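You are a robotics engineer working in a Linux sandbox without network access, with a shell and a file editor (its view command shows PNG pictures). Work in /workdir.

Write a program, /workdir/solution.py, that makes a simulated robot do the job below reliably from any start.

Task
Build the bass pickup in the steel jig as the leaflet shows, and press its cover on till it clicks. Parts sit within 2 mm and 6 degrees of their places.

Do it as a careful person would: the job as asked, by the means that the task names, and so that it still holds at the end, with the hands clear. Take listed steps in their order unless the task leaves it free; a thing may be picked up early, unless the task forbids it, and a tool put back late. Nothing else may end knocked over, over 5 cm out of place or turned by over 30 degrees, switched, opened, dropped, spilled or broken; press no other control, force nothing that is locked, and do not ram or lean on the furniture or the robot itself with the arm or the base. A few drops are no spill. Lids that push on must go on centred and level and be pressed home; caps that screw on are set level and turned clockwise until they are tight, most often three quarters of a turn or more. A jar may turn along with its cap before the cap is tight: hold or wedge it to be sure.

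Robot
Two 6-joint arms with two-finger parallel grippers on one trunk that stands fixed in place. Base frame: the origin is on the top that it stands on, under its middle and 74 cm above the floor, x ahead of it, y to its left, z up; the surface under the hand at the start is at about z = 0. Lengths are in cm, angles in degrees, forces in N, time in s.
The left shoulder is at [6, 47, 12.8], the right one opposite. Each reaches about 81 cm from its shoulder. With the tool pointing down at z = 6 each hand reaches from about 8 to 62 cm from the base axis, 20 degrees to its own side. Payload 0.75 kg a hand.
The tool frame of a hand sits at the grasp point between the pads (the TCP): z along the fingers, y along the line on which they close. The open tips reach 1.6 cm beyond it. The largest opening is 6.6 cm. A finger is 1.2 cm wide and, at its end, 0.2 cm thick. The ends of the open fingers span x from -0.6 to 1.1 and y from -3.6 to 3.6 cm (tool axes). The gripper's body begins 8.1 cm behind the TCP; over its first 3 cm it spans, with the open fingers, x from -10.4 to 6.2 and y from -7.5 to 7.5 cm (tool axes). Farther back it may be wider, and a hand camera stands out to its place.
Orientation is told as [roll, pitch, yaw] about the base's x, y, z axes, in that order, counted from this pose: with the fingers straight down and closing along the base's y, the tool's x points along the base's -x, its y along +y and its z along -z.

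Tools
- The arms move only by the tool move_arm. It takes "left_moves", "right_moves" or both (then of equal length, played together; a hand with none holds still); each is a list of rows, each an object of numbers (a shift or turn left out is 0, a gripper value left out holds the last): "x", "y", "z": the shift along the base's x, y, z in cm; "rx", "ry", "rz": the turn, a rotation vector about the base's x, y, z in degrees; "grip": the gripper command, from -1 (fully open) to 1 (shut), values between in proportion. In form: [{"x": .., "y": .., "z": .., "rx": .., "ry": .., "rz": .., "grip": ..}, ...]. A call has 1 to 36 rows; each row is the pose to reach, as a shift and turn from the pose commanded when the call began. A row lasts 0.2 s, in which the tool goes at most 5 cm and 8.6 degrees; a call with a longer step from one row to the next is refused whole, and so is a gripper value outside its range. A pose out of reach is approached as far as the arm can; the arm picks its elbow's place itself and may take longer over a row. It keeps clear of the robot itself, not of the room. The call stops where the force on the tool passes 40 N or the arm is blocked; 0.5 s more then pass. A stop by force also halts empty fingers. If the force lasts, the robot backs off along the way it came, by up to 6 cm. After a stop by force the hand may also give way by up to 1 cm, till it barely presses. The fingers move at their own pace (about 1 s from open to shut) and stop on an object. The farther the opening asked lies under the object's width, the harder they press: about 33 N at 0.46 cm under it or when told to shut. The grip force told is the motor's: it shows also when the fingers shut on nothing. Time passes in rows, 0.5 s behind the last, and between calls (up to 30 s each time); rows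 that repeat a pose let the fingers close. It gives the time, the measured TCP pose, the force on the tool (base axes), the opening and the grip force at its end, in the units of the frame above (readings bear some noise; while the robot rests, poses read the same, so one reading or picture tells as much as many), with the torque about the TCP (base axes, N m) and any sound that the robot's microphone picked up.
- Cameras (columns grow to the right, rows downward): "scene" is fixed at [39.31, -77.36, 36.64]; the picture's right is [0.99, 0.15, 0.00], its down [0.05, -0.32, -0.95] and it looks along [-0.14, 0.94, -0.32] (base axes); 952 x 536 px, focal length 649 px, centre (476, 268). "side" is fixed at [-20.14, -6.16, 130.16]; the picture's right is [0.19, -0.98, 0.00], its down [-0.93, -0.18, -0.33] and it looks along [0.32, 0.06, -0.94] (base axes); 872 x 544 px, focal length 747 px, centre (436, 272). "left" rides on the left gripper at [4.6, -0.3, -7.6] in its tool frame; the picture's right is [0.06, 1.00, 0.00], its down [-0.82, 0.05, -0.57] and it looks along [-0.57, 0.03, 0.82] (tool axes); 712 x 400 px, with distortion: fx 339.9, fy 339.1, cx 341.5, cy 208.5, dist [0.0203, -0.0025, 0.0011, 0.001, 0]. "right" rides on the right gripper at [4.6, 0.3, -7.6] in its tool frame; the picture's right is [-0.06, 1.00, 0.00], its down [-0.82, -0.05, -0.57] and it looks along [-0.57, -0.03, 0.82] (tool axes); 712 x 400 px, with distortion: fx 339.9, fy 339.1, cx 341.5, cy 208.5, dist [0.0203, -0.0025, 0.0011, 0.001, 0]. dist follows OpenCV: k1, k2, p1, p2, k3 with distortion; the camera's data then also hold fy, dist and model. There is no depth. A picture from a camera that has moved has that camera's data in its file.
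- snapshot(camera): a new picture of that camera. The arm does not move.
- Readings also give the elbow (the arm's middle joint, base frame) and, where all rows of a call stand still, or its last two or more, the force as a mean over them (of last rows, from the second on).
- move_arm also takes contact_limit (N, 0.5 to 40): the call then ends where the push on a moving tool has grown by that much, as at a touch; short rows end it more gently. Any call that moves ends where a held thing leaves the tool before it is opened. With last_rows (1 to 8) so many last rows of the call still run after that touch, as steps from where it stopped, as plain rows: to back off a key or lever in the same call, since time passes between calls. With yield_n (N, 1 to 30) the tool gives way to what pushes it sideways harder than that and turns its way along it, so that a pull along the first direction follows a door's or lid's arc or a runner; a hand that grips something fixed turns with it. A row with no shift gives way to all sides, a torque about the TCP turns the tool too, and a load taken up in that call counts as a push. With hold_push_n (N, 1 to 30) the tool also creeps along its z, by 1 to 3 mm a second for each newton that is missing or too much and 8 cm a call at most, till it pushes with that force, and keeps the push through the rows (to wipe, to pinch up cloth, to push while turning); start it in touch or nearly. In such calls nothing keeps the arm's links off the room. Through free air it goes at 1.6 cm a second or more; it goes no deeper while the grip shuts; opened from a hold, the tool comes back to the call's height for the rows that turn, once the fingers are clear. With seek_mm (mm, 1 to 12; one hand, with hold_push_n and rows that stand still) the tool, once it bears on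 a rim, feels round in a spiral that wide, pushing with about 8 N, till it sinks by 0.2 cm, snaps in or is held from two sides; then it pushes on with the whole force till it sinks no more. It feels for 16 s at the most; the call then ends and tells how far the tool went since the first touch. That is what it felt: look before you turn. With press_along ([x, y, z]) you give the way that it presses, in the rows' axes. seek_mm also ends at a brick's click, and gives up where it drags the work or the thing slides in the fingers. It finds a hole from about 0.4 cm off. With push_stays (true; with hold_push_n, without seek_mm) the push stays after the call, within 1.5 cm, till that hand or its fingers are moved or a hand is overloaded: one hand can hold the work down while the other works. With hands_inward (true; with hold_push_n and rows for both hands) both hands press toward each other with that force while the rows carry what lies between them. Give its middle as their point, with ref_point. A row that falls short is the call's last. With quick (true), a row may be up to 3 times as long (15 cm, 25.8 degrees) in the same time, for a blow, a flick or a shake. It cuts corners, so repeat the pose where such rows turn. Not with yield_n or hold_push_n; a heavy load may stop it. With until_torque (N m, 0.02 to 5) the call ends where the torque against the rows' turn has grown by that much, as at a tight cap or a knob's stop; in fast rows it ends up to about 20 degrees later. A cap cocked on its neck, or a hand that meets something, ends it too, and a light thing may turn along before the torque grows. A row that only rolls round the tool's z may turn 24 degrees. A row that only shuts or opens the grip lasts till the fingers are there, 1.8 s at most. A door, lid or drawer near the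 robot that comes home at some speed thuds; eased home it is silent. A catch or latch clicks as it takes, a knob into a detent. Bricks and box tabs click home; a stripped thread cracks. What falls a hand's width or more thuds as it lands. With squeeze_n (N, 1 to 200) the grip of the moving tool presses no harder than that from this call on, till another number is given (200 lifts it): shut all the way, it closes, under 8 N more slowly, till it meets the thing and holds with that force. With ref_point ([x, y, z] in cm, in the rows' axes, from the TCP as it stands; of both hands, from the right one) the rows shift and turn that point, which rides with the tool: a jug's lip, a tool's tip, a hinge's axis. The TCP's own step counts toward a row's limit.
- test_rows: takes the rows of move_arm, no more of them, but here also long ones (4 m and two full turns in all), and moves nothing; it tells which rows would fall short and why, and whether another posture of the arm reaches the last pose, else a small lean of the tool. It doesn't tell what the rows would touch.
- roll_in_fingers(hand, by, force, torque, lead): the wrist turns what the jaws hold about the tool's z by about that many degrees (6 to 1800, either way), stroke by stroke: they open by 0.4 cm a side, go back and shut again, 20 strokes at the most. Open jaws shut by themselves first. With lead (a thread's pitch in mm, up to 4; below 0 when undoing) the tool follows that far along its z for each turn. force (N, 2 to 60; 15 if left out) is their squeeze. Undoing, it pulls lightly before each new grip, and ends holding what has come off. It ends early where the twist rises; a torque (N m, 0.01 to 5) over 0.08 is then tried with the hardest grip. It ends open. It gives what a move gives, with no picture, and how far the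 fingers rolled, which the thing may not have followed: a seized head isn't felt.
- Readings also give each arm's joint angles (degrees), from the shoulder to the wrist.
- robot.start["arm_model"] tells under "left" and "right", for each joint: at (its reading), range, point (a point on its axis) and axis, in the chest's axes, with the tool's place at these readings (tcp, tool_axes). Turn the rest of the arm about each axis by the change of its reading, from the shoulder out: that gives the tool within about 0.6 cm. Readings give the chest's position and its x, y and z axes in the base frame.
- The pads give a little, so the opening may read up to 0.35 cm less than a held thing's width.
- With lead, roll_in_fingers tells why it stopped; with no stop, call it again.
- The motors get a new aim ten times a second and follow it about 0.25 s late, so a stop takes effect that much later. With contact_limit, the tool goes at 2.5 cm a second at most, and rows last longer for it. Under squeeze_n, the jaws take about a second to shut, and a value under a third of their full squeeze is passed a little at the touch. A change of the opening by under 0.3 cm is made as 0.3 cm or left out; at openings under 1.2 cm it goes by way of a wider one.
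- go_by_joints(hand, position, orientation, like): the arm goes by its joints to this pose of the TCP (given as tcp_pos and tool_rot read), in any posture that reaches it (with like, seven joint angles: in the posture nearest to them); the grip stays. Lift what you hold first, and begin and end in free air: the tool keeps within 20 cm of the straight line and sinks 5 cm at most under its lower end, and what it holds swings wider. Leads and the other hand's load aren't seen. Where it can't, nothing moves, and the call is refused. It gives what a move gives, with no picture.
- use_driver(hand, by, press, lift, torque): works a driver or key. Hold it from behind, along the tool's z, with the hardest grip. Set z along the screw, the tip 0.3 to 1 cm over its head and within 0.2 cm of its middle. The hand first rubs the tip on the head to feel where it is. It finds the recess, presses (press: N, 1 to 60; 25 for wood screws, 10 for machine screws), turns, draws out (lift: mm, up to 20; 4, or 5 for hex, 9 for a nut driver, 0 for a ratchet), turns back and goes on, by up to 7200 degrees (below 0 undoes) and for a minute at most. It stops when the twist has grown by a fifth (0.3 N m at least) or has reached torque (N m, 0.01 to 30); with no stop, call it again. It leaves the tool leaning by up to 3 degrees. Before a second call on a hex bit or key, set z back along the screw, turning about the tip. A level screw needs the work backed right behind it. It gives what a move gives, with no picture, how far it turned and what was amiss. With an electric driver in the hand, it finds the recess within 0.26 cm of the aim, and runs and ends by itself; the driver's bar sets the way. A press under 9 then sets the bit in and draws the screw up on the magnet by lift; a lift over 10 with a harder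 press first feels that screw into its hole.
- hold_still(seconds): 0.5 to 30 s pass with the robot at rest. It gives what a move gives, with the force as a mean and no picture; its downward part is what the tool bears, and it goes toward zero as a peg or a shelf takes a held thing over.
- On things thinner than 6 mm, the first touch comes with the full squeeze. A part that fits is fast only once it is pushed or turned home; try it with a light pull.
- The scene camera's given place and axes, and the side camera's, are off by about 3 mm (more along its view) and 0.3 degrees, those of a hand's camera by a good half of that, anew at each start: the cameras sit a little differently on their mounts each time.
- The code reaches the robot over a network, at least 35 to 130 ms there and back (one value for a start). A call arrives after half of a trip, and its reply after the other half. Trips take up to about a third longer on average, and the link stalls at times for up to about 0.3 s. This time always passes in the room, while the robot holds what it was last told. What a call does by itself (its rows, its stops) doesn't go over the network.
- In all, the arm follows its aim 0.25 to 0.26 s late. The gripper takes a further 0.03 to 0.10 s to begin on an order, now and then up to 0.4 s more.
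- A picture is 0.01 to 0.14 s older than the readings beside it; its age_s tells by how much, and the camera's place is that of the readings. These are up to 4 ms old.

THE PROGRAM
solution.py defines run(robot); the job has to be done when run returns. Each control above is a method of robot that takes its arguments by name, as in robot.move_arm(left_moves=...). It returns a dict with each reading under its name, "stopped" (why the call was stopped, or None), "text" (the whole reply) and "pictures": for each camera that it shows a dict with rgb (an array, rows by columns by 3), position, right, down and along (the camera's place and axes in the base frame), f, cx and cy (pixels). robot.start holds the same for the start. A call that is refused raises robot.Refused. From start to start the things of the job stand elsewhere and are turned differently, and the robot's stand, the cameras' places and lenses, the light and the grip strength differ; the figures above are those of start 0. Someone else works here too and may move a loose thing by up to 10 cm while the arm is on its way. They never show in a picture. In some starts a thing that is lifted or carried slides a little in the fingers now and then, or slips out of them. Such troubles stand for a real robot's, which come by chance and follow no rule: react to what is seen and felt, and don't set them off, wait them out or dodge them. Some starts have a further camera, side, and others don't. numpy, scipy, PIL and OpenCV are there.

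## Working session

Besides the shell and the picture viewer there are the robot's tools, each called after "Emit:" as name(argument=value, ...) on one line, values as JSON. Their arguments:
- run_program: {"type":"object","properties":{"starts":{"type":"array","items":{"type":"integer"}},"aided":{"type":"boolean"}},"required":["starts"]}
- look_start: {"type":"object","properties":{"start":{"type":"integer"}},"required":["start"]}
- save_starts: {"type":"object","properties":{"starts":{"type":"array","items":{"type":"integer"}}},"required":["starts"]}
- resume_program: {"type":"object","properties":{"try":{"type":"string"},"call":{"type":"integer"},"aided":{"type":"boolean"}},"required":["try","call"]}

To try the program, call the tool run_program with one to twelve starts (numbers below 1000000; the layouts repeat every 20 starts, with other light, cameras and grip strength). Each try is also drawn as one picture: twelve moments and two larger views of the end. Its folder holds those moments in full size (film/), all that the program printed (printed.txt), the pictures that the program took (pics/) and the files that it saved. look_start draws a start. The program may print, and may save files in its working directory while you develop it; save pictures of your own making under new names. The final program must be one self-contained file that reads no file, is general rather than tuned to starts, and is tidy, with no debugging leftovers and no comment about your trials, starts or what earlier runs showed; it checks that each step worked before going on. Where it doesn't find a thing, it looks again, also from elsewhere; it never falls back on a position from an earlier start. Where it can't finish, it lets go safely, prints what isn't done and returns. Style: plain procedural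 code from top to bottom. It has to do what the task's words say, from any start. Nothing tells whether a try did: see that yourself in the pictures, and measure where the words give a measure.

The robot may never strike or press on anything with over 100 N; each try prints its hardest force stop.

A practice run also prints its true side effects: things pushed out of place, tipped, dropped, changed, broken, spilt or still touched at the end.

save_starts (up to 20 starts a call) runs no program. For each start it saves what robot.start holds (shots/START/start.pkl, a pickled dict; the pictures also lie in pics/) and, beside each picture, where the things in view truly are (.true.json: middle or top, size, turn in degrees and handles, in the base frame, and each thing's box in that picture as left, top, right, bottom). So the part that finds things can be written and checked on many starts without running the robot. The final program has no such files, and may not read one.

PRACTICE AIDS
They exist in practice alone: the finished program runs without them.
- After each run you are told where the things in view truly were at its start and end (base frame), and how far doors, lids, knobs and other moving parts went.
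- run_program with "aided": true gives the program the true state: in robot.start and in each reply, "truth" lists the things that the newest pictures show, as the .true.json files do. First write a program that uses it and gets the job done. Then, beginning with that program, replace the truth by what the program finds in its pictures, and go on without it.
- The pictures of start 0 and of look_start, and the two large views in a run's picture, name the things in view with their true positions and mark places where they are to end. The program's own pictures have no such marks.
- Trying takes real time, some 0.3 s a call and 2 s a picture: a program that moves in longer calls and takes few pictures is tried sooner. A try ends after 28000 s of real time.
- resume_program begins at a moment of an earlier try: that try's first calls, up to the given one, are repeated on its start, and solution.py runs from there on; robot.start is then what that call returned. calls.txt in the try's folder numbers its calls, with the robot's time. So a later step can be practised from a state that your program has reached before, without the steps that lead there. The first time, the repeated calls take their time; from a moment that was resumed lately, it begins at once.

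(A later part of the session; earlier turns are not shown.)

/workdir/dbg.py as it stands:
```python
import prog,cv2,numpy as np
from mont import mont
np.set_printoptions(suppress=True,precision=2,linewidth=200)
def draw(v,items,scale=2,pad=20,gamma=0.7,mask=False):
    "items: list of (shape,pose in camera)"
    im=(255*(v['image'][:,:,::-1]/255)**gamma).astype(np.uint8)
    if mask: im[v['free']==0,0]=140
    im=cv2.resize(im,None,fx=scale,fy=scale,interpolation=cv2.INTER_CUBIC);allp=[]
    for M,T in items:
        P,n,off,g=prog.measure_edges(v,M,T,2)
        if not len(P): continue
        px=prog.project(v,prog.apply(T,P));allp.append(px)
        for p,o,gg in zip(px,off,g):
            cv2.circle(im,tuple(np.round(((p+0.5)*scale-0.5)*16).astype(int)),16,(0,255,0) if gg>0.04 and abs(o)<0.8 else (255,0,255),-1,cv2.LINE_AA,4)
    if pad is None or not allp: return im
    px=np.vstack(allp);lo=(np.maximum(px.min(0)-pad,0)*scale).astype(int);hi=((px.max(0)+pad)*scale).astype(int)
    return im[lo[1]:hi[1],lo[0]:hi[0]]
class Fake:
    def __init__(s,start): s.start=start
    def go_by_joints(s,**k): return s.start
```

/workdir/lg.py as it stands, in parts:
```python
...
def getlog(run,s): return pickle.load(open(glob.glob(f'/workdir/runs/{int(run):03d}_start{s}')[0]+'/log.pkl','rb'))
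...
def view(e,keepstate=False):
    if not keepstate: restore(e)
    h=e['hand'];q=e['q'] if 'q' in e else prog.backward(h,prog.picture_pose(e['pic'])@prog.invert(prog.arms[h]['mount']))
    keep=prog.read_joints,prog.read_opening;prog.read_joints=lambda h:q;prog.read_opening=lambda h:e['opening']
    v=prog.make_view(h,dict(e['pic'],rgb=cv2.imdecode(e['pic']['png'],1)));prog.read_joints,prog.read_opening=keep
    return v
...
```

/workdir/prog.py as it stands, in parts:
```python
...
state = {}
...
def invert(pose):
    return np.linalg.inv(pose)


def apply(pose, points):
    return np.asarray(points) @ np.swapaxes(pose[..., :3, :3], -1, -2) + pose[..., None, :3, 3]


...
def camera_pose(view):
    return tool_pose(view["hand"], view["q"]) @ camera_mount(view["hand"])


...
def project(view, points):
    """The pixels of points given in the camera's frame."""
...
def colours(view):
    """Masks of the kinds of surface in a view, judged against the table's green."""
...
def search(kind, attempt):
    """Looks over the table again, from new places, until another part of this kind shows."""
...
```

Emit:
run_program(starts=[34,35,40,43,46,47,48,50,53,54,56,59], aided=true)

```text
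start 34: the program ran to its end; ended at 911 s after 475 calls; force stops 0; side effects: none; picture: runs/040_start34/film.png
truly, at the start (base frame, cm): base plate middle [43.1, 34.3, 1.8], turned -78.0 degrees; ferrite bar middle [22.2, 33.5, 2.0], turned -90.0 degrees; wound coil middle [30.2, 33.5, 1.6], turned -90.0 degrees; ferrite bar middle [26.8, 33.5, 2.0], turned -90.0 degrees; wound coil middle [31.0, 43.0, 1.3], turned -167.0 degrees; pole piece middle [28.6, -11.0, 1.8], turned -98.0 degrees; pole piece middle [14.1, -10.8, 0.9], turned 102.0 degrees; pole piece middle [19.8, -19.0, 0.9], turned 77.0 degrees; pole piece middle [24.4, -9.6, 1.8], turned -117.0 degrees; pole piece middle [28.1, -15.2, 1.8], turned 33.0 degrees; pole piece middle [18.4, 1.8, 0.9], turned -89.0 degrees; pole piece middle [37.3, 0.9, 1.8], turned -110.0 degrees; pole piece middle [33.5, -1.2, 1.8], turned -4.0 degrees; pickup cover middle [35.0, -12.6, 2.1], turned -68.0 degrees; pole board middle [32.0, -7.5, 0.7], turned -90.0 degrees; steel pickup jig middle [30.0, 13.0, 1.0], turned -90.0 degrees
truly, at the end (base frame, cm): base plate middle [30.0, 13.0, 2.6], turned -90.0 degrees; ferrite bar middle [28.8, 13.0, 2.4], turned 90.0 degrees; wound coil middle [28.8, 13.0, 3.4], turned -90.0 degrees; ferrite bar middle [31.1, 13.1, 2.4], turned -90.0 degrees; wound coil middle [31.1, 13.0, 3.5], turned -90.0 degrees; pole piece middle [28.9, 13.9, 3.7], turned -142.0 degrees; pole piece middle [31.1, 15.7, 3.7], turned 160.0 degrees; pole piece middle [31.1, 10.3, 3.7], turned -10.0 degrees; pole piece middle [31.1, 12.1, 3.7], turned 152.0 degrees; pole piece middle [28.9, 15.7, 3.7], turned 32.0 degrees; pole piece middle [31.1, 13.9, 3.7], turned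 -2.0 degrees; pole piece middle [28.9, 12.1, 3.7], turned -61.0 degrees; pole piece middle [28.8, 10.3, 3.7], turned 39.0 degrees; pickup cover middle [30.0, 13.0, 3.2], turned -90.0 degrees; coil board middle [32.0, 33.5, 0.8], turned -90.0 degrees; steel pickup jig middle [30.0, 13.0, 1.0], turned -90.0 degrees
The pickup is built and its cover has clicked home.
end t 911.4 real 961 built 14 calls 475 pics 155

start 35: the program ran to its end; ended at 877 s after 461 calls; force stops 0; side effects: none; picture: runs/040_start35/film.png
truly, at the start (base frame, cm): base plate middle [35.6, 19.5, 1.7], turned -178.0 degrees; ferrite bar middle [17.2, 28.5, 2.0], turned -90.0 degrees; wound coil middle [36.1, 33.2, 1.6], turned 107.0 degrees; ferrite bar middle [21.8, 28.5, 2.0], turned -90.0 degrees; wound coil middle [30.0, 28.5, 1.6], turned -90.0 degrees; pole piece middle [33.2, -21.8, 0.9], turned -102.0 degrees; pole piece middle [17.1, -26.5, 0.9], turned -83.0 degrees; pole piece middle [12.4, -24.7, 0.9], turned 170.0 degrees; pole piece middle [13.2, -14.6, 0.5], turned -94.0 degrees; pole piece middle [38.6, -10.0, 1.8], turned 34.0 degrees; pole piece middle [23.0, -20.7, 1.8], turned -18.0 degrees; pole piece middle [26.8, -18.6, 1.8], turned -30.0 degrees; pole piece middle [14.6, -5.2, 1.8], turned 166.0 degrees; pickup cover middle [33.0, -12.5, 2.1], turned -90.0 degrees; pole board middle [27.0, -12.5, 0.7], turned -90.0 degrees; coil board middle [27.0, 28.5, 0.8], turned -90.0 degrees
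truly, at the end (base frame, cm): base plate middle [25.0, 8.0, 2.6], turned 90.0 degrees; ferrite bar middle [26.1, 8.1, 2.4], turned 90.0 degrees; wound coil middle [23.9, 8.1, 3.5], turned 90.0 degrees; ferrite bar middle [23.8, 8.0, 2.4], turned -89.0 degrees; wound coil middle [26.2, 8.0, 3.4], turned -90.0 degrees; pole piece middle [23.8, 7.2, 3.7], turned -88.0 degrees; pole piece middle [26.2, 7.1, 3.7], turned -176.0 degrees; pole piece middle [26.2, 9.0, 3.7], turned 83.0 degrees; pole piece middle [26.2, 10.8, 3.7], turned 91.0 degrees; pole piece middle [23.9, 10.8, 3.7], turned -148.0 degrees; pole piece middle [23.9, 9.0, 3.7], turned -110.0 degrees; pole piece middle [23.8, 5.4, 3.7], turned -121.0 degrees; pole piece middle [26.2, 5.3, 3.7], turned 90.0 degrees; pickup cover middle [25.0, 8.0, 3.2], turned -90.0 degrees; coil board middle [27.0, 28.5, 0.8], turned -90.0 degrees; pole board middle [27.0, -12.5, 0.7], turned -90.0 degrees
the coil is not where it was
The pickup is built and its cover has clicked home.
end t 877.1 real 925 built 14 calls 461 pics 141

start 40: the program ran to its end; ended at 824 s after 434 calls; force stops 0; side effects: none; picture: runs/040_start40/film.png
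truly, at the start (base frame, cm): base plate middle [40.8, 23.5, 1.8], turned -90.0 degrees; ferrite bar middle [22.2, 23.5, 2.0], turned -90.0 degrees; wound coil middle [37.5, 13.8, 1.2], turned 6.0 degrees; ferrite bar middle [26.8, 23.5, 2.0], turned -90.0 degrees; wound coil middle [22.9, 32.6, 1.5], turned -70.0 degrees; pole piece middle [41.0, -21.9, 1.8], turned 163.0 degrees; pole piece middle [17.4, -20.8, 0.9], turned 127.0 degrees; pole piece middle [16.8, -24.7, 0.9], turned 5.0 degrees; pole piece middle [18.6, -32.4, 0.9], turned 89.0 degrees; pole piece middle [42.5, -15.5, 1.8], turned -98.0 degrees; pole piece middle [35.4, -20.3, 1.8], turned 56.0 degrees; pole piece middle [34.4, -25.7, 1.8], turned -50.0 degrees; pole piece middle [34.0, -13.7, 1.8], turned -93.0 degrees; pickup cover middle [42.7, -8.5, 2.0], turned -91.0 degrees; pole board middle [32.8, -17.5, 0.7], turned -90.0 degrees; coil board middle [32.0, 23.5, 0.8], turned -90.0 degrees
truly, at the end (base frame, cm): base plate middle [30.0, 3.0, 2.6], turned 90.0 degrees; ferrite bar middle [28.9, 3.0, 2.4], turned -90.0 degrees; wound coil middle [28.8, 3.0, 3.5], turned 90.0 degrees; ferrite bar middle [31.2, 3.0, 2.4], turned 90.0 degrees; wound coil middle [31.2, 3.0, 3.5], turned -90.0 degrees; pickup cover middle [30.0, 3.0, 3.2], turned -90.0 degrees; coil board middle [32.0, 23.5, 0.8], turned -90.0 degrees; pole board middle [32.8, -17.5, 0.7], turned -90.0 degrees; steel pickup jig middle [30.0, 3.0, 1.0], turned -90.0 degrees
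the coil is not where it was
The pickup is built and its cover has clicked home.
end t 824.0 real 858 built 14 calls 434 pics 135

start 43: the program ran to its end; ended at 783 s after 406 calls; force stops 0; side effects: none; picture: runs/040_start43/film.png
truly, at the start (base frame, cm): base plate middle [32.5, 32.3, 1.7], turned 58.0 degrees; ferrite bar middle [12.2, 23.5, 2.0], turned -90.0 degrees; wound coil middle [20.2, 23.5, 1.6], turned -90.0 degrees; ferrite bar middle [16.8, 23.5, 2.0], turned -90.0 degrees; wound coil middle [25.0, 23.5, 1.6], turned -90.0 degrees; pole piece middle [25.9, -10.9, 1.8], turned 54.0 degrees; pole piece middle [3.4, -21.8, 0.9], turned -176.0 degrees; pole piece middle [8.8, -18.9, 0.9], turned -172.0 degrees; pole piece middle [2.3, -28.8, 0.9], turned 8.0 degrees; pole piece middle [22.3, -24.7, 1.8], turned -62.0 degrees; pole piece middle [27.9, -7.2, 0.5], turned -1.0 degrees; pole piece middle [11.6, -9.5, 1.8], turned 22.0 degrees; pole piece middle [27.2, -25.1, 1.8], turned -106.0 degrees; pickup cover middle [33.6, -25.6, 1.8], turned 89.0 degrees; leaflet middle [47.5, 3.0, 13.3], turned -90.0 degrees; coil board middle [22.0, 23.5, 0.8], turned -90.0 degrees
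truly, at the end (base frame, cm): base plate middle [20.0, 3.0, 2.6], turned 90.0 degrees; ferrite bar middle [21.2, 3.0, 2.4], turned -90.0 degrees; wound coil middle [18.9, 3.0, 3.5], turned -90.0 degrees; ferrite bar middle [18.9, 3.0, 2.4], turned -90.0 degrees; wound coil middle [21.2, 3.0, 3.5], turned -90.0 degrees; pole piece middle [18.9, 0.3, 3.7], turned 65.0 degrees; pole piece middle [21.2, 3.9, 3.7], turned 91.0 degrees; pole piece middle [18.9, 3.9, 3.7], turned 108.0 degrees; pole piece middle [21.2, 2.1, 3.7], turned -95.0 degrees; pole piece middle [18.9, 5.7, 3.7], turned -134.0 degrees; pole piece middle [21.2, 5.7, 3.7], turned -60.0 degrees; pole piece middle [18.9, 2.1, 3.7], turned 88.0 degrees; pole piece middle [21.2, 0.3, 3.7], turned 162.0 degrees; pickup cover middle [20.0, 3.0, 3.2], turned 90.0 degrees; coil board middle [22.0, 23.5, 0.8], turned -90.0 degrees; pole board middle [23.2, -16.6, 0.7], turned -91.0 degrees
The pickup is built and its cover has clicked home.
end t 783.3 real 827 built 14 calls 406 pics 127

start 46: the program ran to its end; ended at 850 s after 444 calls; force stops 0; side effects: none; picture: runs/040_start46/film.png
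truly, at the start (base frame, cm): base plate middle [29.8, 26.3, 1.6], turned -157.0 degrees; ferrite bar middle [7.7, 16.7, 2.0], turned -89.0 degrees; wound coil middle [14.2, 26.4, 1.4], turned -111.0 degrees; ferrite bar middle [12.3, 16.7, 2.0], turned -89.0 degrees; wound coil middle [25.6, 15.7, 1.6], turned -153.0 degrees; pole piece middle [23.5, -14.2, 1.8], turned -178.0 degrees; pole piece middle [1.2, -30.5, 0.9], turned -130.0 degrees; pole piece middle [4.1, -34.4, 0.9], turned -47.0 degrees; pole piece middle [10.3, -34.0, 0.9], turned 85.0 degrees; pole piece middle [18.5, -14.3, 1.8], turned -152.0 degrees; pole piece middle [21.5, -29.7, 1.8], turned -86.0 degrees; pole piece middle [28.6, -17.0, 1.8], turned -84.0 degrees; pole piece middle [18.5, -31.2, 0.5], turned -175.0 degrees; pickup cover middle [23.2, -21.6, 2.1], turned -89.0 degrees; leaflet middle [42.5, -2.0, 13.3], turned -90.0 degrees; steel pickup jig middle [15.0, -2.0, 1.0], turned -90.0 degrees
truly, at the end (base frame, cm): base plate middle [15.0, -2.0, 2.6], turned 90.0 degrees; ferrite bar middle [13.8, -1.9, 2.4], turned -90.0 degrees; wound coil middle [16.1, -2.0, 3.5], turned 90.0 degrees; ferrite bar middle [16.1, -1.9, 2.4], turned -90.0 degrees; wound coil middle [13.8, -1.9, 3.4], turned 90.0 degrees; pole piece middle [13.8, -4.6, 3.7], turned 152.0 degrees; pole piece middle [16.1, -2.8, 3.7], turned 121.0 degrees; pole piece middle [13.8, 0.8, 3.7], turned -55.0 degrees; pole piece middle [16.1, -1.0, 3.7], turned 132.0 degrees; pole piece middle [13.8, -1.0, 3.7], turned -150.0 degrees; pole piece middle [13.8, -2.8, 3.7], turned 121.0 degrees; pole piece middle [16.1, 0.7, 3.7], turned 178.0 degrees; pickup cover middle [15.0, -2.0, 3.2], turned 90.0 degrees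; pole board middle [17.2, -21.7, 0.7], turned -89.0 degrees; coil board middle [17.5, 16.8, 0.8], turned -89.0 degrees; steel pickup jig middle [15.0, -2.0, 1.0], turned -90.0 degrees
The pickup is built and its cover has clicked home.
end t 850.3 real 892 built 14 calls 444 pics 134

start 47: the program ran to its end; ended at 948 s after 481 calls; force stops 0; side effects: none; picture: runs/040_start47/film.png
truly, at the start (base frame, cm): base plate middle [42.5, 21.0, 1.8], turned 104.0 degrees; ferrite bar middle [22.2, 28.5, 2.0], turned -90.0 degrees; wound coil middle [30.2, 28.5, 1.6], turned -90.0 degrees; ferrite bar middle [26.8, 28.5, 2.0], turned -90.0 degrees; wound coil middle [40.7, 36.0, 1.6], turned 39.0 degrees; pole piece middle [28.5, -16.6, 1.8], turned -160.0 degrees; pole piece middle [18.7, -17.8, 0.5], turned -96.0 degrees; pole piece middle [25.7, -11.0, 1.8], turned -103.0 degrees; pole piece middle [15.0, -17.4, 0.9], turned 43.0 degrees; pole piece middle [33.6, -17.2, 1.8], turned -112.0 degrees; pole piece middle [20.3, -8.0, 1.8], turned 19.0 degrees; pole piece middle [37.6, -21.9, 0.5], turned 179.0 degrees; pole piece middle [26.9, -19.7, 1.8], turned -82.0 degrees; pickup cover middle [35.7, -8.7, 2.1], turned -143.0 degrees; pole board middle [32.5, -12.1, 0.7], turned -92.0 degrees; steel pickup jig middle [30.0, 8.0, 1.0], turned -90.0 degrees
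truly, at the end (base frame, cm): base plate middle [30.0, 8.0, 2.6], turned 90.0 degrees; ferrite bar middle [31.1, 8.0, 2.4], turned 90.0 degrees; wound coil middle [31.1, 7.9, 3.5], turned -90.0 degrees; ferrite bar middle [28.8, 8.0, 2.4], turned -90.0 degrees; wound coil middle [28.9, 8.0, 3.5], turned 90.0 degrees; pole piece middle [28.9, 5.3, 3.7], turned 139.0 degrees; pole piece middle [31.1, 8.9, 3.7], turned -147.0 degrees; pole piece middle [28.9, 7.1, 3.7], turned 168.0 degrees; pole piece middle [31.1, 7.1, 3.7], turned -53.0 degrees; pole piece middle [28.9, 10.7, 3.7], turned 154.0 degrees; pole piece middle [31.2, 5.3, 3.7], turned -70.0 degrees; pole piece middle [31.2, 10.6, 3.7], turned 120.0 degrees; pole piece middle [28.9, 8.9, 3.7], turned -179.0 degrees; pickup cover middle [30.0, 8.0, 3.2], turned -90.0 degrees; coil board middle [32.0, 28.5, 0.8], turned -90.0 degrees; pole board middle [32.5, -12.1, 0.7], turned -92.0 degrees
the left arm was stopped: stopped in row 7 (left hand): the held thing left the tool; the commanded pose is now the measured one
The pickup is built and its cover has clicked home.
end t 948.0 real 974 built 14 calls 481 pics 142

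start 48: the program ran to its end; ended at 971 s after 495 calls; force stops 0; side effects: none; picture: runs/040_start48/film.png
truly, at the start (base frame, cm): base plate middle [43.0, 34.4, 1.8], turned -179.0 degrees; ferrite bar middle [22.2, 28.5, 2.0], turned -90.0 degrees; wound coil middle [21.9, 20.1, 1.6], turned -167.0 degrees; ferrite bar middle [26.8, 28.5, 2.0], turned -90.0 degrees; wound coil middle [42.8, 23.2, 1.6], turned -54.0 degrees; pole piece middle [36.3, -4.9, 1.8], turned 150.0 degrees; pole piece middle [18.9, -20.9, 0.9], turned -87.0 degrees; pole piece middle [24.5, -22.9, 0.9], turned 93.0 degrees; pole piece middle [21.8, -15.6, 1.8], turned 83.0 degrees; pole piece middle [42.2, -5.3, 1.8], turned 145.0 degrees; pole piece middle [45.5, -8.2, 0.5], turned -95.0 degrees; pole piece middle [32.1, -12.0, 1.8], turned -70.0 degrees; pole piece middle [42.6, -15.9, 1.8], turned -145.0 degrees; pickup cover middle [38.0, -12.5, 2.1], turned -90.0 degrees; pole board middle [32.0, -12.5, 0.7], turned -90.0 degrees; steel pickup jig middle [30.0, 8.0, 1.0], turned -90.0 degrees
truly, at the end (base frame, cm): base plate middle [30.0, 8.1, 2.6], turned 90.0 degrees; ferrite bar middle [28.9, 8.1, 2.4], turned -90.0 degrees; wound coil middle [31.1, 8.1, 3.5], turned -90.0 degrees; ferrite bar middle [31.2, 8.0, 2.4], turned -90.0 degrees; wound coil middle [28.9, 8.0, 3.5], turned -90.0 degrees; pole piece middle [28.9, 5.3, 3.7], turned 149.0 degrees; pole piece middle [31.2, 5.4, 3.7], turned -9.0 degrees; pole piece middle [28.9, 10.7, 3.7], turned -59.0 degrees; pole piece middle [31.2, 7.2, 3.7], turned -3.0 degrees; pole piece middle [28.9, 8.9, 3.7], turned 116.0 degrees; pole piece middle [45.5, -8.2, 0.5], turned -95.0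 degrees; pole piece middle [28.9, 7.1, 3.7], turned -120.0 degrees; pole piece middle [31.2, 9.0, 3.7], turned 174.0 degrees; pickup cover middle [38.0, -12.5, 2.1], turned -90.0 degrees; coil board middle [32.0, 28.5, 0.8], turned -90.0 degrees; pole board middle [32.0, -12.5, 0.7], turned -90.0 degrees
the lying pole is not where it was
the lying pole is not where it was
the lying pole is not where it was
the lying pole is not where it was
the lying pole is not where it was
the lying pole is not where it was
the lying pole is not where it was
the lying pole is not where it was
the lying pole is not where it was
the lying pole is not where it was
the lying pole is not where it was
the lying pole is not where it was
Not done: pole 8, cover 1, pressing the cover home.
end t 970.6 real 940 built 12 calls 495 pics 163

start 50: the program ran to its end; ended at 873 s after 461 calls; force stops 0; side effects: none; picture: runs/040_start50/film.png
truly, at the start (base frame, cm): base plate middle [47.7, 26.9, 1.8], turned -91.0 degrees; ferrite bar middle [27.6, 27.3, 2.0], turned -91.0 degrees; wound coil middle [26.9, 37.4, 1.3], turned 63.0 degrees; ferrite bar middle [32.2, 27.2, 2.0], turned -91.0 degrees; wound coil middle [37.6, 22.1, 1.6], turned 74.0 degrees; pole piece middle [25.2, -2.7, 0.5], turned 6.0 degrees; pole piece middle [18.4, -25.2, 0.9], turned 6.0 degrees; pole piece middle [25.5, -26.6, 0.9], turned -155.0 degrees; pole piece middle [21.9, -23.1, 0.9], turned -47.0 degrees; pole piece middle [35.5, -21.1, 0.5], turned 0.0 degrees; pole piece middle [37.5, -17.1, 1.8], turned -67.0 degrees; pole piece middle [49.5, -15.6, 1.8], turned -11.0 degrees; pole piece middle [41.5, -17.0, 1.8], turned 40.0 degrees; pickup cover middle [42.0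, -7.0, 2.1], turned -141.0 degrees; steel pickup jig middle [35.0, 8.0, 1.0], turned -90.0 degrees; pole board middle [37.8, -10.9, 0.7], turned -84.0 degrees
truly, at the end (base frame, cm): base plate middle [35.0, 8.0, 2.6], turned 90.0 degrees; ferrite bar middle [33.9, 7.9, 2.4], turned -90.0 degrees; wound coil middle [36.2, 8.0, 3.5], turned -90.0 degrees; ferrite bar middle [36.2, 8.0, 2.4], turned -90.0 degrees; wound coil middle [33.9, 8.0, 3.5], turned 90.0 degrees; pole piece middle [36.2, 10.7, 3.7], turned -8.0 degrees; pole piece middle [33.9, 10.7, 3.7], turned -91.0 degrees; pole piece middle [36.2, 7.1, 3.7], turned 103.0 degrees; pole piece middle [36.2, 5.3, 3.7], turned -137.0 degrees; pole piece middle [36.2, 8.9, 3.7], turned -28.0 degrees; pole piece middle [33.9, 8.9, 3.7], turned -150.0 degrees; pole piece middle [33.9, 7.1, 3.7], turned 140.0 degrees; pole piece middle [33.9, 5.3, 3.7], turned -53.0 degrees; pickup cover middle [35.0, 8.0, 3.2], turned -90.0 degrees; coil board middle [37.4, 27.2, 0.8], turned -91.0 degrees; pole board middle [37.8, -10.9, 0.7], turned -84.0 degrees
the fingers missed the pole
The pickup is built and its cover has clicked home.
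end t 872.8 real 896 built 14 calls 461 pics 140

start 53: the program ran to its end; ended at 771 s after 409 calls; force stops 0; side effects: none; picture: runs/040_start53/film.png
truly, at the start (base frame, cm): base plate middle [26.6, 28.1, 1.8], turned -88.0 degrees; ferrite bar middle [8.0, 27.3, 2.0], turned -88.0 degrees; wound coil middle [28.9, 36.9, 1.5], turned -157.0 degrees; ferrite bar middle [12.6, 27.5, 2.0], turned -88.0 degrees; wound coil middle [20.8, 27.8, 1.6], turned -88.0 degrees; pole piece middle [15.8, -21.9, 0.9], turned 131.0 degrees; pole piece middle [0.8, -20.3, 0.9], turned 49.0 degrees; pole piece middle [2.3, -16.7, 0.9], turned -101.0 degrees; pole piece middle [10.3, -25.1, 0.9], turned 7.0 degrees; pole piece middle [16.7, -14.4, 1.8], turned -115.0 degrees; pole piece middle [17.1, -17.8, 1.8], turned -83.0 degrees; pole piece middle [24.3, -20.0, 1.8], turned 41.0 degrees; pole piece middle [15.0, -4.2, 1.8], turned 118.0 degrees; pickup cover middle [24.7, -12.3, 2.1], turned -176.0 degrees; leaflet middle [42.8, 11.1, 13.3], turned -91.0 degrees; pole board middle [17.0, -12.5, 0.7], turned -90.0 degrees
truly, at the end (base frame, cm): base plate middle [15.0, 8.0, 2.6], turned -90.0 degrees; ferrite bar middle [16.1, 8.0, 2.4], turned -90.0 degrees; wound coil middle [13.8, 8.1, 3.5], turned -90.0 degrees; ferrite bar middle [13.8, 8.0, 2.4], turned 90.0 degrees; wound coil middle [16.1, 8.1, 3.5], turned 90.0 degrees; pole piece middle [16.1, 7.1, 3.7], turned -7.0 degrees; pole piece middle [16.1, 9.0, 3.7], turned -17.0 degrees; pole piece middle [16.1, 10.8, 3.7], turned -166.0 degrees; pole piece middle [16.1, 5.3, 3.7], turned -40.0 degrees; pole piece middle [13.8, 7.1, 3.7], turned -166.0 degrees; pole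 piece middle [13.8, 10.7, 3.7], turned -64.0 degrees; pole piece middle [13.8, 5.3, 3.7], turned -12.0 degrees; pole piece middle [13.8, 8.9, 3.7], turned -163.0 degrees; pickup cover middle [15.0, 8.0, 3.2], turned 90.0 degrees; coil board middle [17.8, 27.7, 0.8], turned -88.0 degrees; pole board middle [17.0, -12.5, 0.7], turned -90.0 degrees
The pickup is built and its cover has clicked home.
end t 771.2 real 826 built 14 calls 409 pics 128

start 54: the program ran to its end; ended at 833 s after 423 calls; force stops 0; side effects: none; picture: runs/040_start54/film.png
truly, at the start (base frame, cm): base plate middle [43.1, 34.3, 1.8], turned -78.0 degrees; ferrite bar middle [22.2, 33.5, 2.0], turned -90.0 degrees; wound coil middle [30.2, 33.5, 1.6], turned -90.0 degrees; ferrite bar middle [26.8, 33.5, 2.0], turned -90.0 degrees; wound coil middle [30.9, 43.0, 1.3], turned -167.0 degrees; pole piece middle [28.6, -11.0, 1.8], turned -98.0 degrees; pole piece middle [14.1, -10.8, 0.9], turned 102.0 degrees; pole piece middle [19.8, -19.0, 0.9], turned 77.0 degrees; pole piece middle [24.4, -9.6, 1.8], turned -117.0 degrees; pole piece middle [28.1, -15.1, 1.8], turned 33.0 degrees; pole piece middle [18.4, 1.8, 0.9], turned -89.0 degrees; pole piece middle [37.3, 0.9, 1.8], turned -109.0 degrees; pole piece middle [33.5, -1.2, 1.8], turned -4.0 degrees; pickup cover middle [35.0, -12.6, 2.1], turned -68.0 degrees; pole board middle [32.0, -7.5, 0.7], turned -90.0 degrees; coil board middle [32.0, 33.5, 0.8], turned -90.0 degrees
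truly, at the end (base frame, cm): base plate middle [30.0, 13.0, 2.6], turned -90.0 degrees; ferrite bar middle [31.1, 13.1, 2.4], turned 90.0 degrees; wound coil middle [28.8, 13.0, 3.4], turned -90.0 degrees; ferrite bar middle [28.8, 13.0, 2.4], turned 90.0 degrees; wound coil middle [31.1, 13.0, 3.5], turned -90.0 degrees; pole piece middle [28.8, 12.1, 3.7], turned -151.0 degrees; pole piece middle [31.1, 12.1, 3.7], turned 158.0 degrees; pole piece middle [28.8, 15.8, 3.7], turned 90.0 degrees; pole piece middle [31.1, 10.3, 3.7], turned -119.0 degrees; pole piece middle [28.8, 13.9, 3.7], turned 27.0 degrees; pole piece middle [31.1, 15.7, 3.7], turned 2.0 degrees; pole piece middle [31.1, 13.9, 3.7], turned -59.0 degrees; pole piece middle [28.8, 10.3, 3.7], turned 38.0 degrees; pickup cover middle [30.0, 13.0, 3.2], turned 90.0 degrees; coil board middle [32.0, 33.5, 0.8], turned -90.0 degrees; steel pickup jig middle [30.0, 13.0, 1.0], turned -90.0 degrees
The pickup is built and its cover has clicked home.
end t 833.3 real 908 built 14 calls 423 pics 137

start 56: the program ran to its end; ended at 861 s after 480 calls; force stops 0; side effects: none; picture: runs/040_start56/film.png
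truly, at the start (base frame, cm): base plate middle [25.8, 23.5, 1.8], turned -90.0 degrees; ferrite bar middle [7.2, 23.5, 2.0], turned -90.0 degrees; wound coil middle [30.1, 30.8, 1.5], turned -179.0 degrees; ferrite bar middle [11.8, 23.5, 2.0], turned -90.0 degrees; wound coil middle [18.6, 15.4, 1.6], turned -14.0 degrees; pole piece middle [14.2, -16.6, 1.8], turned -174.0 degrees; pole piece middle [10.0, -32.4, 0.9], turned -32.0 degrees; pole piece middle [2.1, -25.6, 0.9], turned 45.0 degrees; pole piece middle [5.8, -28.7, 0.9], turned 153.0 degrees; pole piece middle [17.9, -13.2, 1.8], turned -151.0 degrees; pole piece middle [17.1, -9.1, 1.8], turned -98.0 degrees; pole piece middle [25.2, -22.4, 1.8], turned -103.0 degrees; pole piece middle [28.2, -22.3, 1.8], turned -157.0 degrees; pickup cover middle [23.6, -15.2, 2.1], turned -87.0 degrees; leaflet middle [42.7, 3.3, 13.3], turned -90.0 degrees; steel pickup jig middle [15.0, 3.0, 1.0], turned -90.0 degrees
truly, at the end (base frame, cm): base plate middle [15.0, 3.0, 2.6], turned -90.0 degrees; ferrite bar middle [13.8, 3.0, 2.4], turned -90.0 degrees; wound coil middle [13.8, 3.0, 3.5], turned 90.0 degrees; ferrite bar middle [16.1, 3.0, 2.4], turned -90.0 degrees; wound coil middle [16.1, 3.0, 3.5], turned -90.0 degrees; pole piece middle [13.8, 2.1, 3.7], turned 132.0 degrees; pole piece middle [16.1, 5.8, 3.7], turned -118.0 degrees; pole piece middle [16.1, 4.0, 3.7], turned -35.0 degrees; pole piece middle [16.1, 2.2, 3.7], turned 105.0 degrees; pole piece middle [13.8, 5.7, 3.7], turned 164.0 degrees; pole piece middle [16.1, 0.3, 3.7], turned -152.0 degrees; pole piece middle [13.8, 0.3, 3.7], turned -71.0 degrees; pole piece middle [13.8, 3.9, 3.7], turned 46.0 degrees; pickup cover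 middle [15.0, 3.0, 3.2], turned -90.0 degrees; coil board middle [17.0, 23.5, 0.8], turned -90.0 degrees; pole board middle [17.6, -15.6, 0.7], turned -87.0 degrees
the left arm was stopped: it fell short
the pole is not where it was
The pickup is built and its cover has clicked home.
end t 860.9 real 963 built 14 calls 480 pics 158

start 59: the program ran to its end; ended at 950 s after 506 calls; force stops 0; side effects: none; picture: runs/040_start59/film.png
truly, at the start (base frame, cm): base plate middle [30.8, 23.5, 1.8], turned -90.0 degrees; ferrite bar middle [12.2, 23.5, 2.0], turned -90.0 degrees; wound coil middle [29.8, 14.1, 1.1], turned -180.0 degrees; ferrite bar middle [16.8, 23.5, 2.0], turned -90.0 degrees; wound coil middle [35.8, 30.7, 0.7], turned 89.0 degrees; pole piece middle [19.0, -17.1, 1.8], turned -41.0 degrees; pole piece middle [2.7, -23.9, 0.9], turned 53.0 degrees; pole piece middle [6.4, -28.1, 0.9], turned 58.0 degrees; pole piece middle [8.8, -18.9, 0.9], turned -144.0 degrees; pole piece middle [15.6, -8.0, 0.5], turned -11.0 degrees; pole piece middle [21.4, -12.7, 1.8], turned -178.0 degrees; pole piece middle [15.3, -13.8, 1.8], turned 12.0 degrees; pole piece middle [23.8, -23.3, 1.8], turned 167.0 degrees; pickup cover middle [29.7, -12.0, 2.1], turned -134.0 degrees; leaflet middle [47.5, 3.0, 13.3], turned -90.0 degrees; steel pickup jig middle [20.0, 3.0, 1.0], turned -90.0 degrees
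truly, at the end (base frame, cm): base plate middle [20.0, 3.1, 2.6], turned 90.0 degrees; ferrite bar middle [18.9, 3.1, 2.4], turned -90.0 degrees; wound coil middle [21.1, 3.0, 3.4], turned -90.0 degrees; ferrite bar middle [21.1, 3.0, 2.4], turned -90.0 degrees; wound coil middle [18.8, 3.0, 3.5], turned 90.0 degrees; pole piece middle [18.8, 2.1, 3.7], turned 35.0 degrees; pole piece middle [21.1, 4.0, 3.7], turned -25.0 degrees; pole piece middle [21.1, 2.2, 3.7], turned -51.0 degrees; pole piece middle [21.1, 0.4, 3.7], turned 121.0 degrees; pole piece middle [21.1, 5.7, 3.7], turned -40.0 degrees; pole piece middle [18.8, 0.3, 3.7], turned -178.0 degrees; pole piece middle [18.8, 3.9, 3.7], turned -69.0 degrees; pole piece middle [18.8, 5.7, 3.7], turned 92.0 degrees; pickup cover middle [20.0, 3.1, 3.2], turned -90.0 degrees; coil board middle [22.0, 23.5, 0.8], turned -90.0 degrees; pole board middle [22.0, -17.6, 0.7], turned -90.0 degrees
the plate is not where it was
the lying pole is not where it was
the lying pole is not where it was
the lying pole is not where it was
the lying pole is not where it was
the lying pole is not where it was
the lying pole is not where it was
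The pickup is built and its cover has clicked home.
end t 950.2 real 975 built 14 calls 506 pics 164
```

```bash
cd /workdir; cat > st.py <<'EOF'
import glob,re,sys,collections,numpy as np
C=collections.Counter();side=collections.defaultdict(list)
for r in sys.argv[1:]:
  for f in sorted(glob.glob(f'runs/{int(r):03d}*/log.txt')):
    T=open(f).read().split('\n');kind=None
    for i,l in enumerate(T):
        if 'PART' in l: kind=l.split()[-2]
        if 'lowered' in l:
            ok='True' in l;C[kind,ok]+=1
            m=re.search(r'side (\S+) h (\S+)',T[i-1])
            if m: side[kind].append(float(m.group(1)))
            if not ok: print(f[5:-8],kind,l.split()[0],l.split()[2],l.split()[-1],re.sub(r'work.*\|','',T[i-1])[16:90])
print(sorted(C.items()));print({k:np.percentile(np.minimum(v,9),[50,75,90,97]).round(2) for k,v in side.items()})
EOF
python3 st.py 40; grep -n "TROUBLE\|again inf" runs/040_start48/log.txt | head -6; grep -n "TROUBLE\|again inf" runs/040_start59/log.txt | head -20
```

```text
040_start34 pole 408 v69 0.85 aim side 0.15 h 1.13 top 0.74 0.00  est-true [-0.2  0.1 -0.1] tilt 0/1 F [
040_start34 pole 534 v89 0.16 aim side 0.24 h 0.62 top 0.67 0.05  est-true [-0.2  0.1 -0.7] tilt 0/1 F [
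040_start34 pole 735 v124 0.12  aim side 0.21 h 0.94 top 0.56 0.00  est-true [-0.2  0.1 -0.3] tilt 0/0 F 
040_start34 pole 764 v131 0.12  aim side 0.38 h 0.91 top 0.64 -0.01  est-true [-0.1  0.1 -0.3] tilt 1/1 F
040_start35 pole 615 v105 0.85  aim side 0.16 h 1.30 top 0.76 0.00  est-true [0.6 0.  0.1] tilt 0/1 F [6.
040_start54 pole 731 v119 0.28  aim side 0.29 h 0.86 top 0.60 0.00  est-true [-0.3  0.3 -0.5] tilt 1/2 F 
040_start56 pole 734 v128 0.85  aim side 0.17 h 1.20 top 0.85 0.00  est-true [-0.1  0.2  0.1] tilt 1/0 F 
040_start56 cover 810 v145 0.35  aim side 0.05 h 0.78   est-true [-0.1  0.2  0.1] tilt 0/0 F [-1.5, 4.6, -
040_start56 cover 822 v150 0.35  aim side 0.08 h 0.69   est-true [0.  0.2 0.2] tilt 0/0 F [0.6, -1.2, -1.7
040_start59 pole 532 v93 0.85 aim side 0.23 h 1.14 top 0.93 0.00  est-true [ 0.4 -0.5  0. ] tilt 0/1 F [
[(('bar', True), 24), (('coil', True), 24), (('cover', False), 2), (('cover', True), 22), (('plate', True), 12), (('pole', False), 8), (('pole', True), 194)]
{'plate': array([0.06, 0.06, 0.09, 0.1 ]), 'bar': array([0.06, 0.06, 0.09, 0.09]), 'coil': array([0.06, 0.09, 0.1 , 0.11]), 'pole': array([0.04, 0.06, 0.09, 0.17]), 'cover': array([0.06, 0.08, 0.11, 0.13])}
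189: 692 #367 v116   again inf lying pole [46.03 -8.3   0.52] sh 0.00/0 | est-true [ 0.5 -0.1  0. ] tilt 0/90
191: 705 #373 v118 TROUBLE in approach the lying pole is not where it was
194: 716 #378 v120   again inf lying pole [46.04 -8.25  0.42] sh 0.00/0 | est-true [ 0.5 -0.  -0.1] tilt 0/90
196: 729 #384 v122 TROUBLE in approach the lying pole is not where it was
199: 740 #389 v124   again inf lying pole [46.05 -8.27  0.4 ] sh 0.00/0 | est-true [ 0.6 -0.1 -0.1] tilt 0/90
201: 753 #395 v126 TROUBLE in approach the lying pole is not where it was
4: 145 #68 v25   again inf plate [31.48 22.91  1.32] sh 0.17/239 | est-true [ 7.9 -4.  -0.1] tilt 1/0
6: 154 #73 v27 TROUBLE in approach the plate is not where it was
193: 639 #346 v114   again inf lying pole [15.76 -8.33  0.58] sh 0.00/0 | est-true [ 0.2 -0.3  0.1] tilt 0/90
195: 647 #351 v116 TROUBLE in approach the lying pole is not where it was
197: 652 #354 v117   again inf lying pole [15.73 -8.39  0.57] sh 0.00/0 | est-true [ 0.1 -0.4  0.1] tilt 0/90
199: 661 #359 v119 TROUBLE in approach the lying pole is not where it was
201: 666 #362 v120   again inf lying pole [15.72 -8.39  0.53] sh 0.00/0 | est-true [ 0.1 -0.4  0. ] tilt 0/90
203: 674 #367 v122 TROUBLE in approach the lying pole is not where it was
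205: 679 #370 v123   again inf lying pole [15.74 -8.38  0.53] sh 0.00/0 | est-true [ 0.1 -0.4  0. ] tilt 0/90
207: 687 #375 v125 TROUBLE in approach the lying pole is not where it was
209: 692 #378 v126   again inf lying pole [15.75 -8.4   0.52] sh 0.00/0 | est-true [ 0.1 -0.4  0. ] tilt 0/90
211: 701 #383 v128 TROUBLE in approach the lying pole is not where it was
228: 774 #419 v139 TROUBLE in approach the lying pole is not where it was
```

```bash
cd /workdir; python3 - <<'EOF'
from lg import *
from prog import *
ims=[]
for s,ks in ((48,(116,120,117)),(59,(114,117,115))):
    L=getlog(40,s)
    for k in ks:
        v=view(L[k]);T=L[k]['truth'];T=T['things'] if isinstance(T,dict) else T
        th=[t for t in state['things'] if t['kind']=='lying pole']
        c=[45.9,-8.3,.5] if s==48 else [15.7,-8.35,.5]
        p=project(v,apply(invert(camera_pose(v)),[c]))[0]
        im=cv2.getRectSubPix(v['image'],(130,130),tuple(map(float,p))).clip(0,255).astype(np.uint8)[...,::-1]
        m=cv2.getRectSubPix((colours(v)['polished']*v['free']*255).astype(np.uint8),(130,130),tuple(map(float,p)))
        ims.append(np.vstack([cv2.resize(x,None,fx=2,fy=2,interpolation=cv2.INTER_CUBIC) for x in (im,np.dstack([m]*3))]))
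cv2.imwrite('tmp/v.png',np.hstack(ims))
EOF
```

```text
(no output)
```

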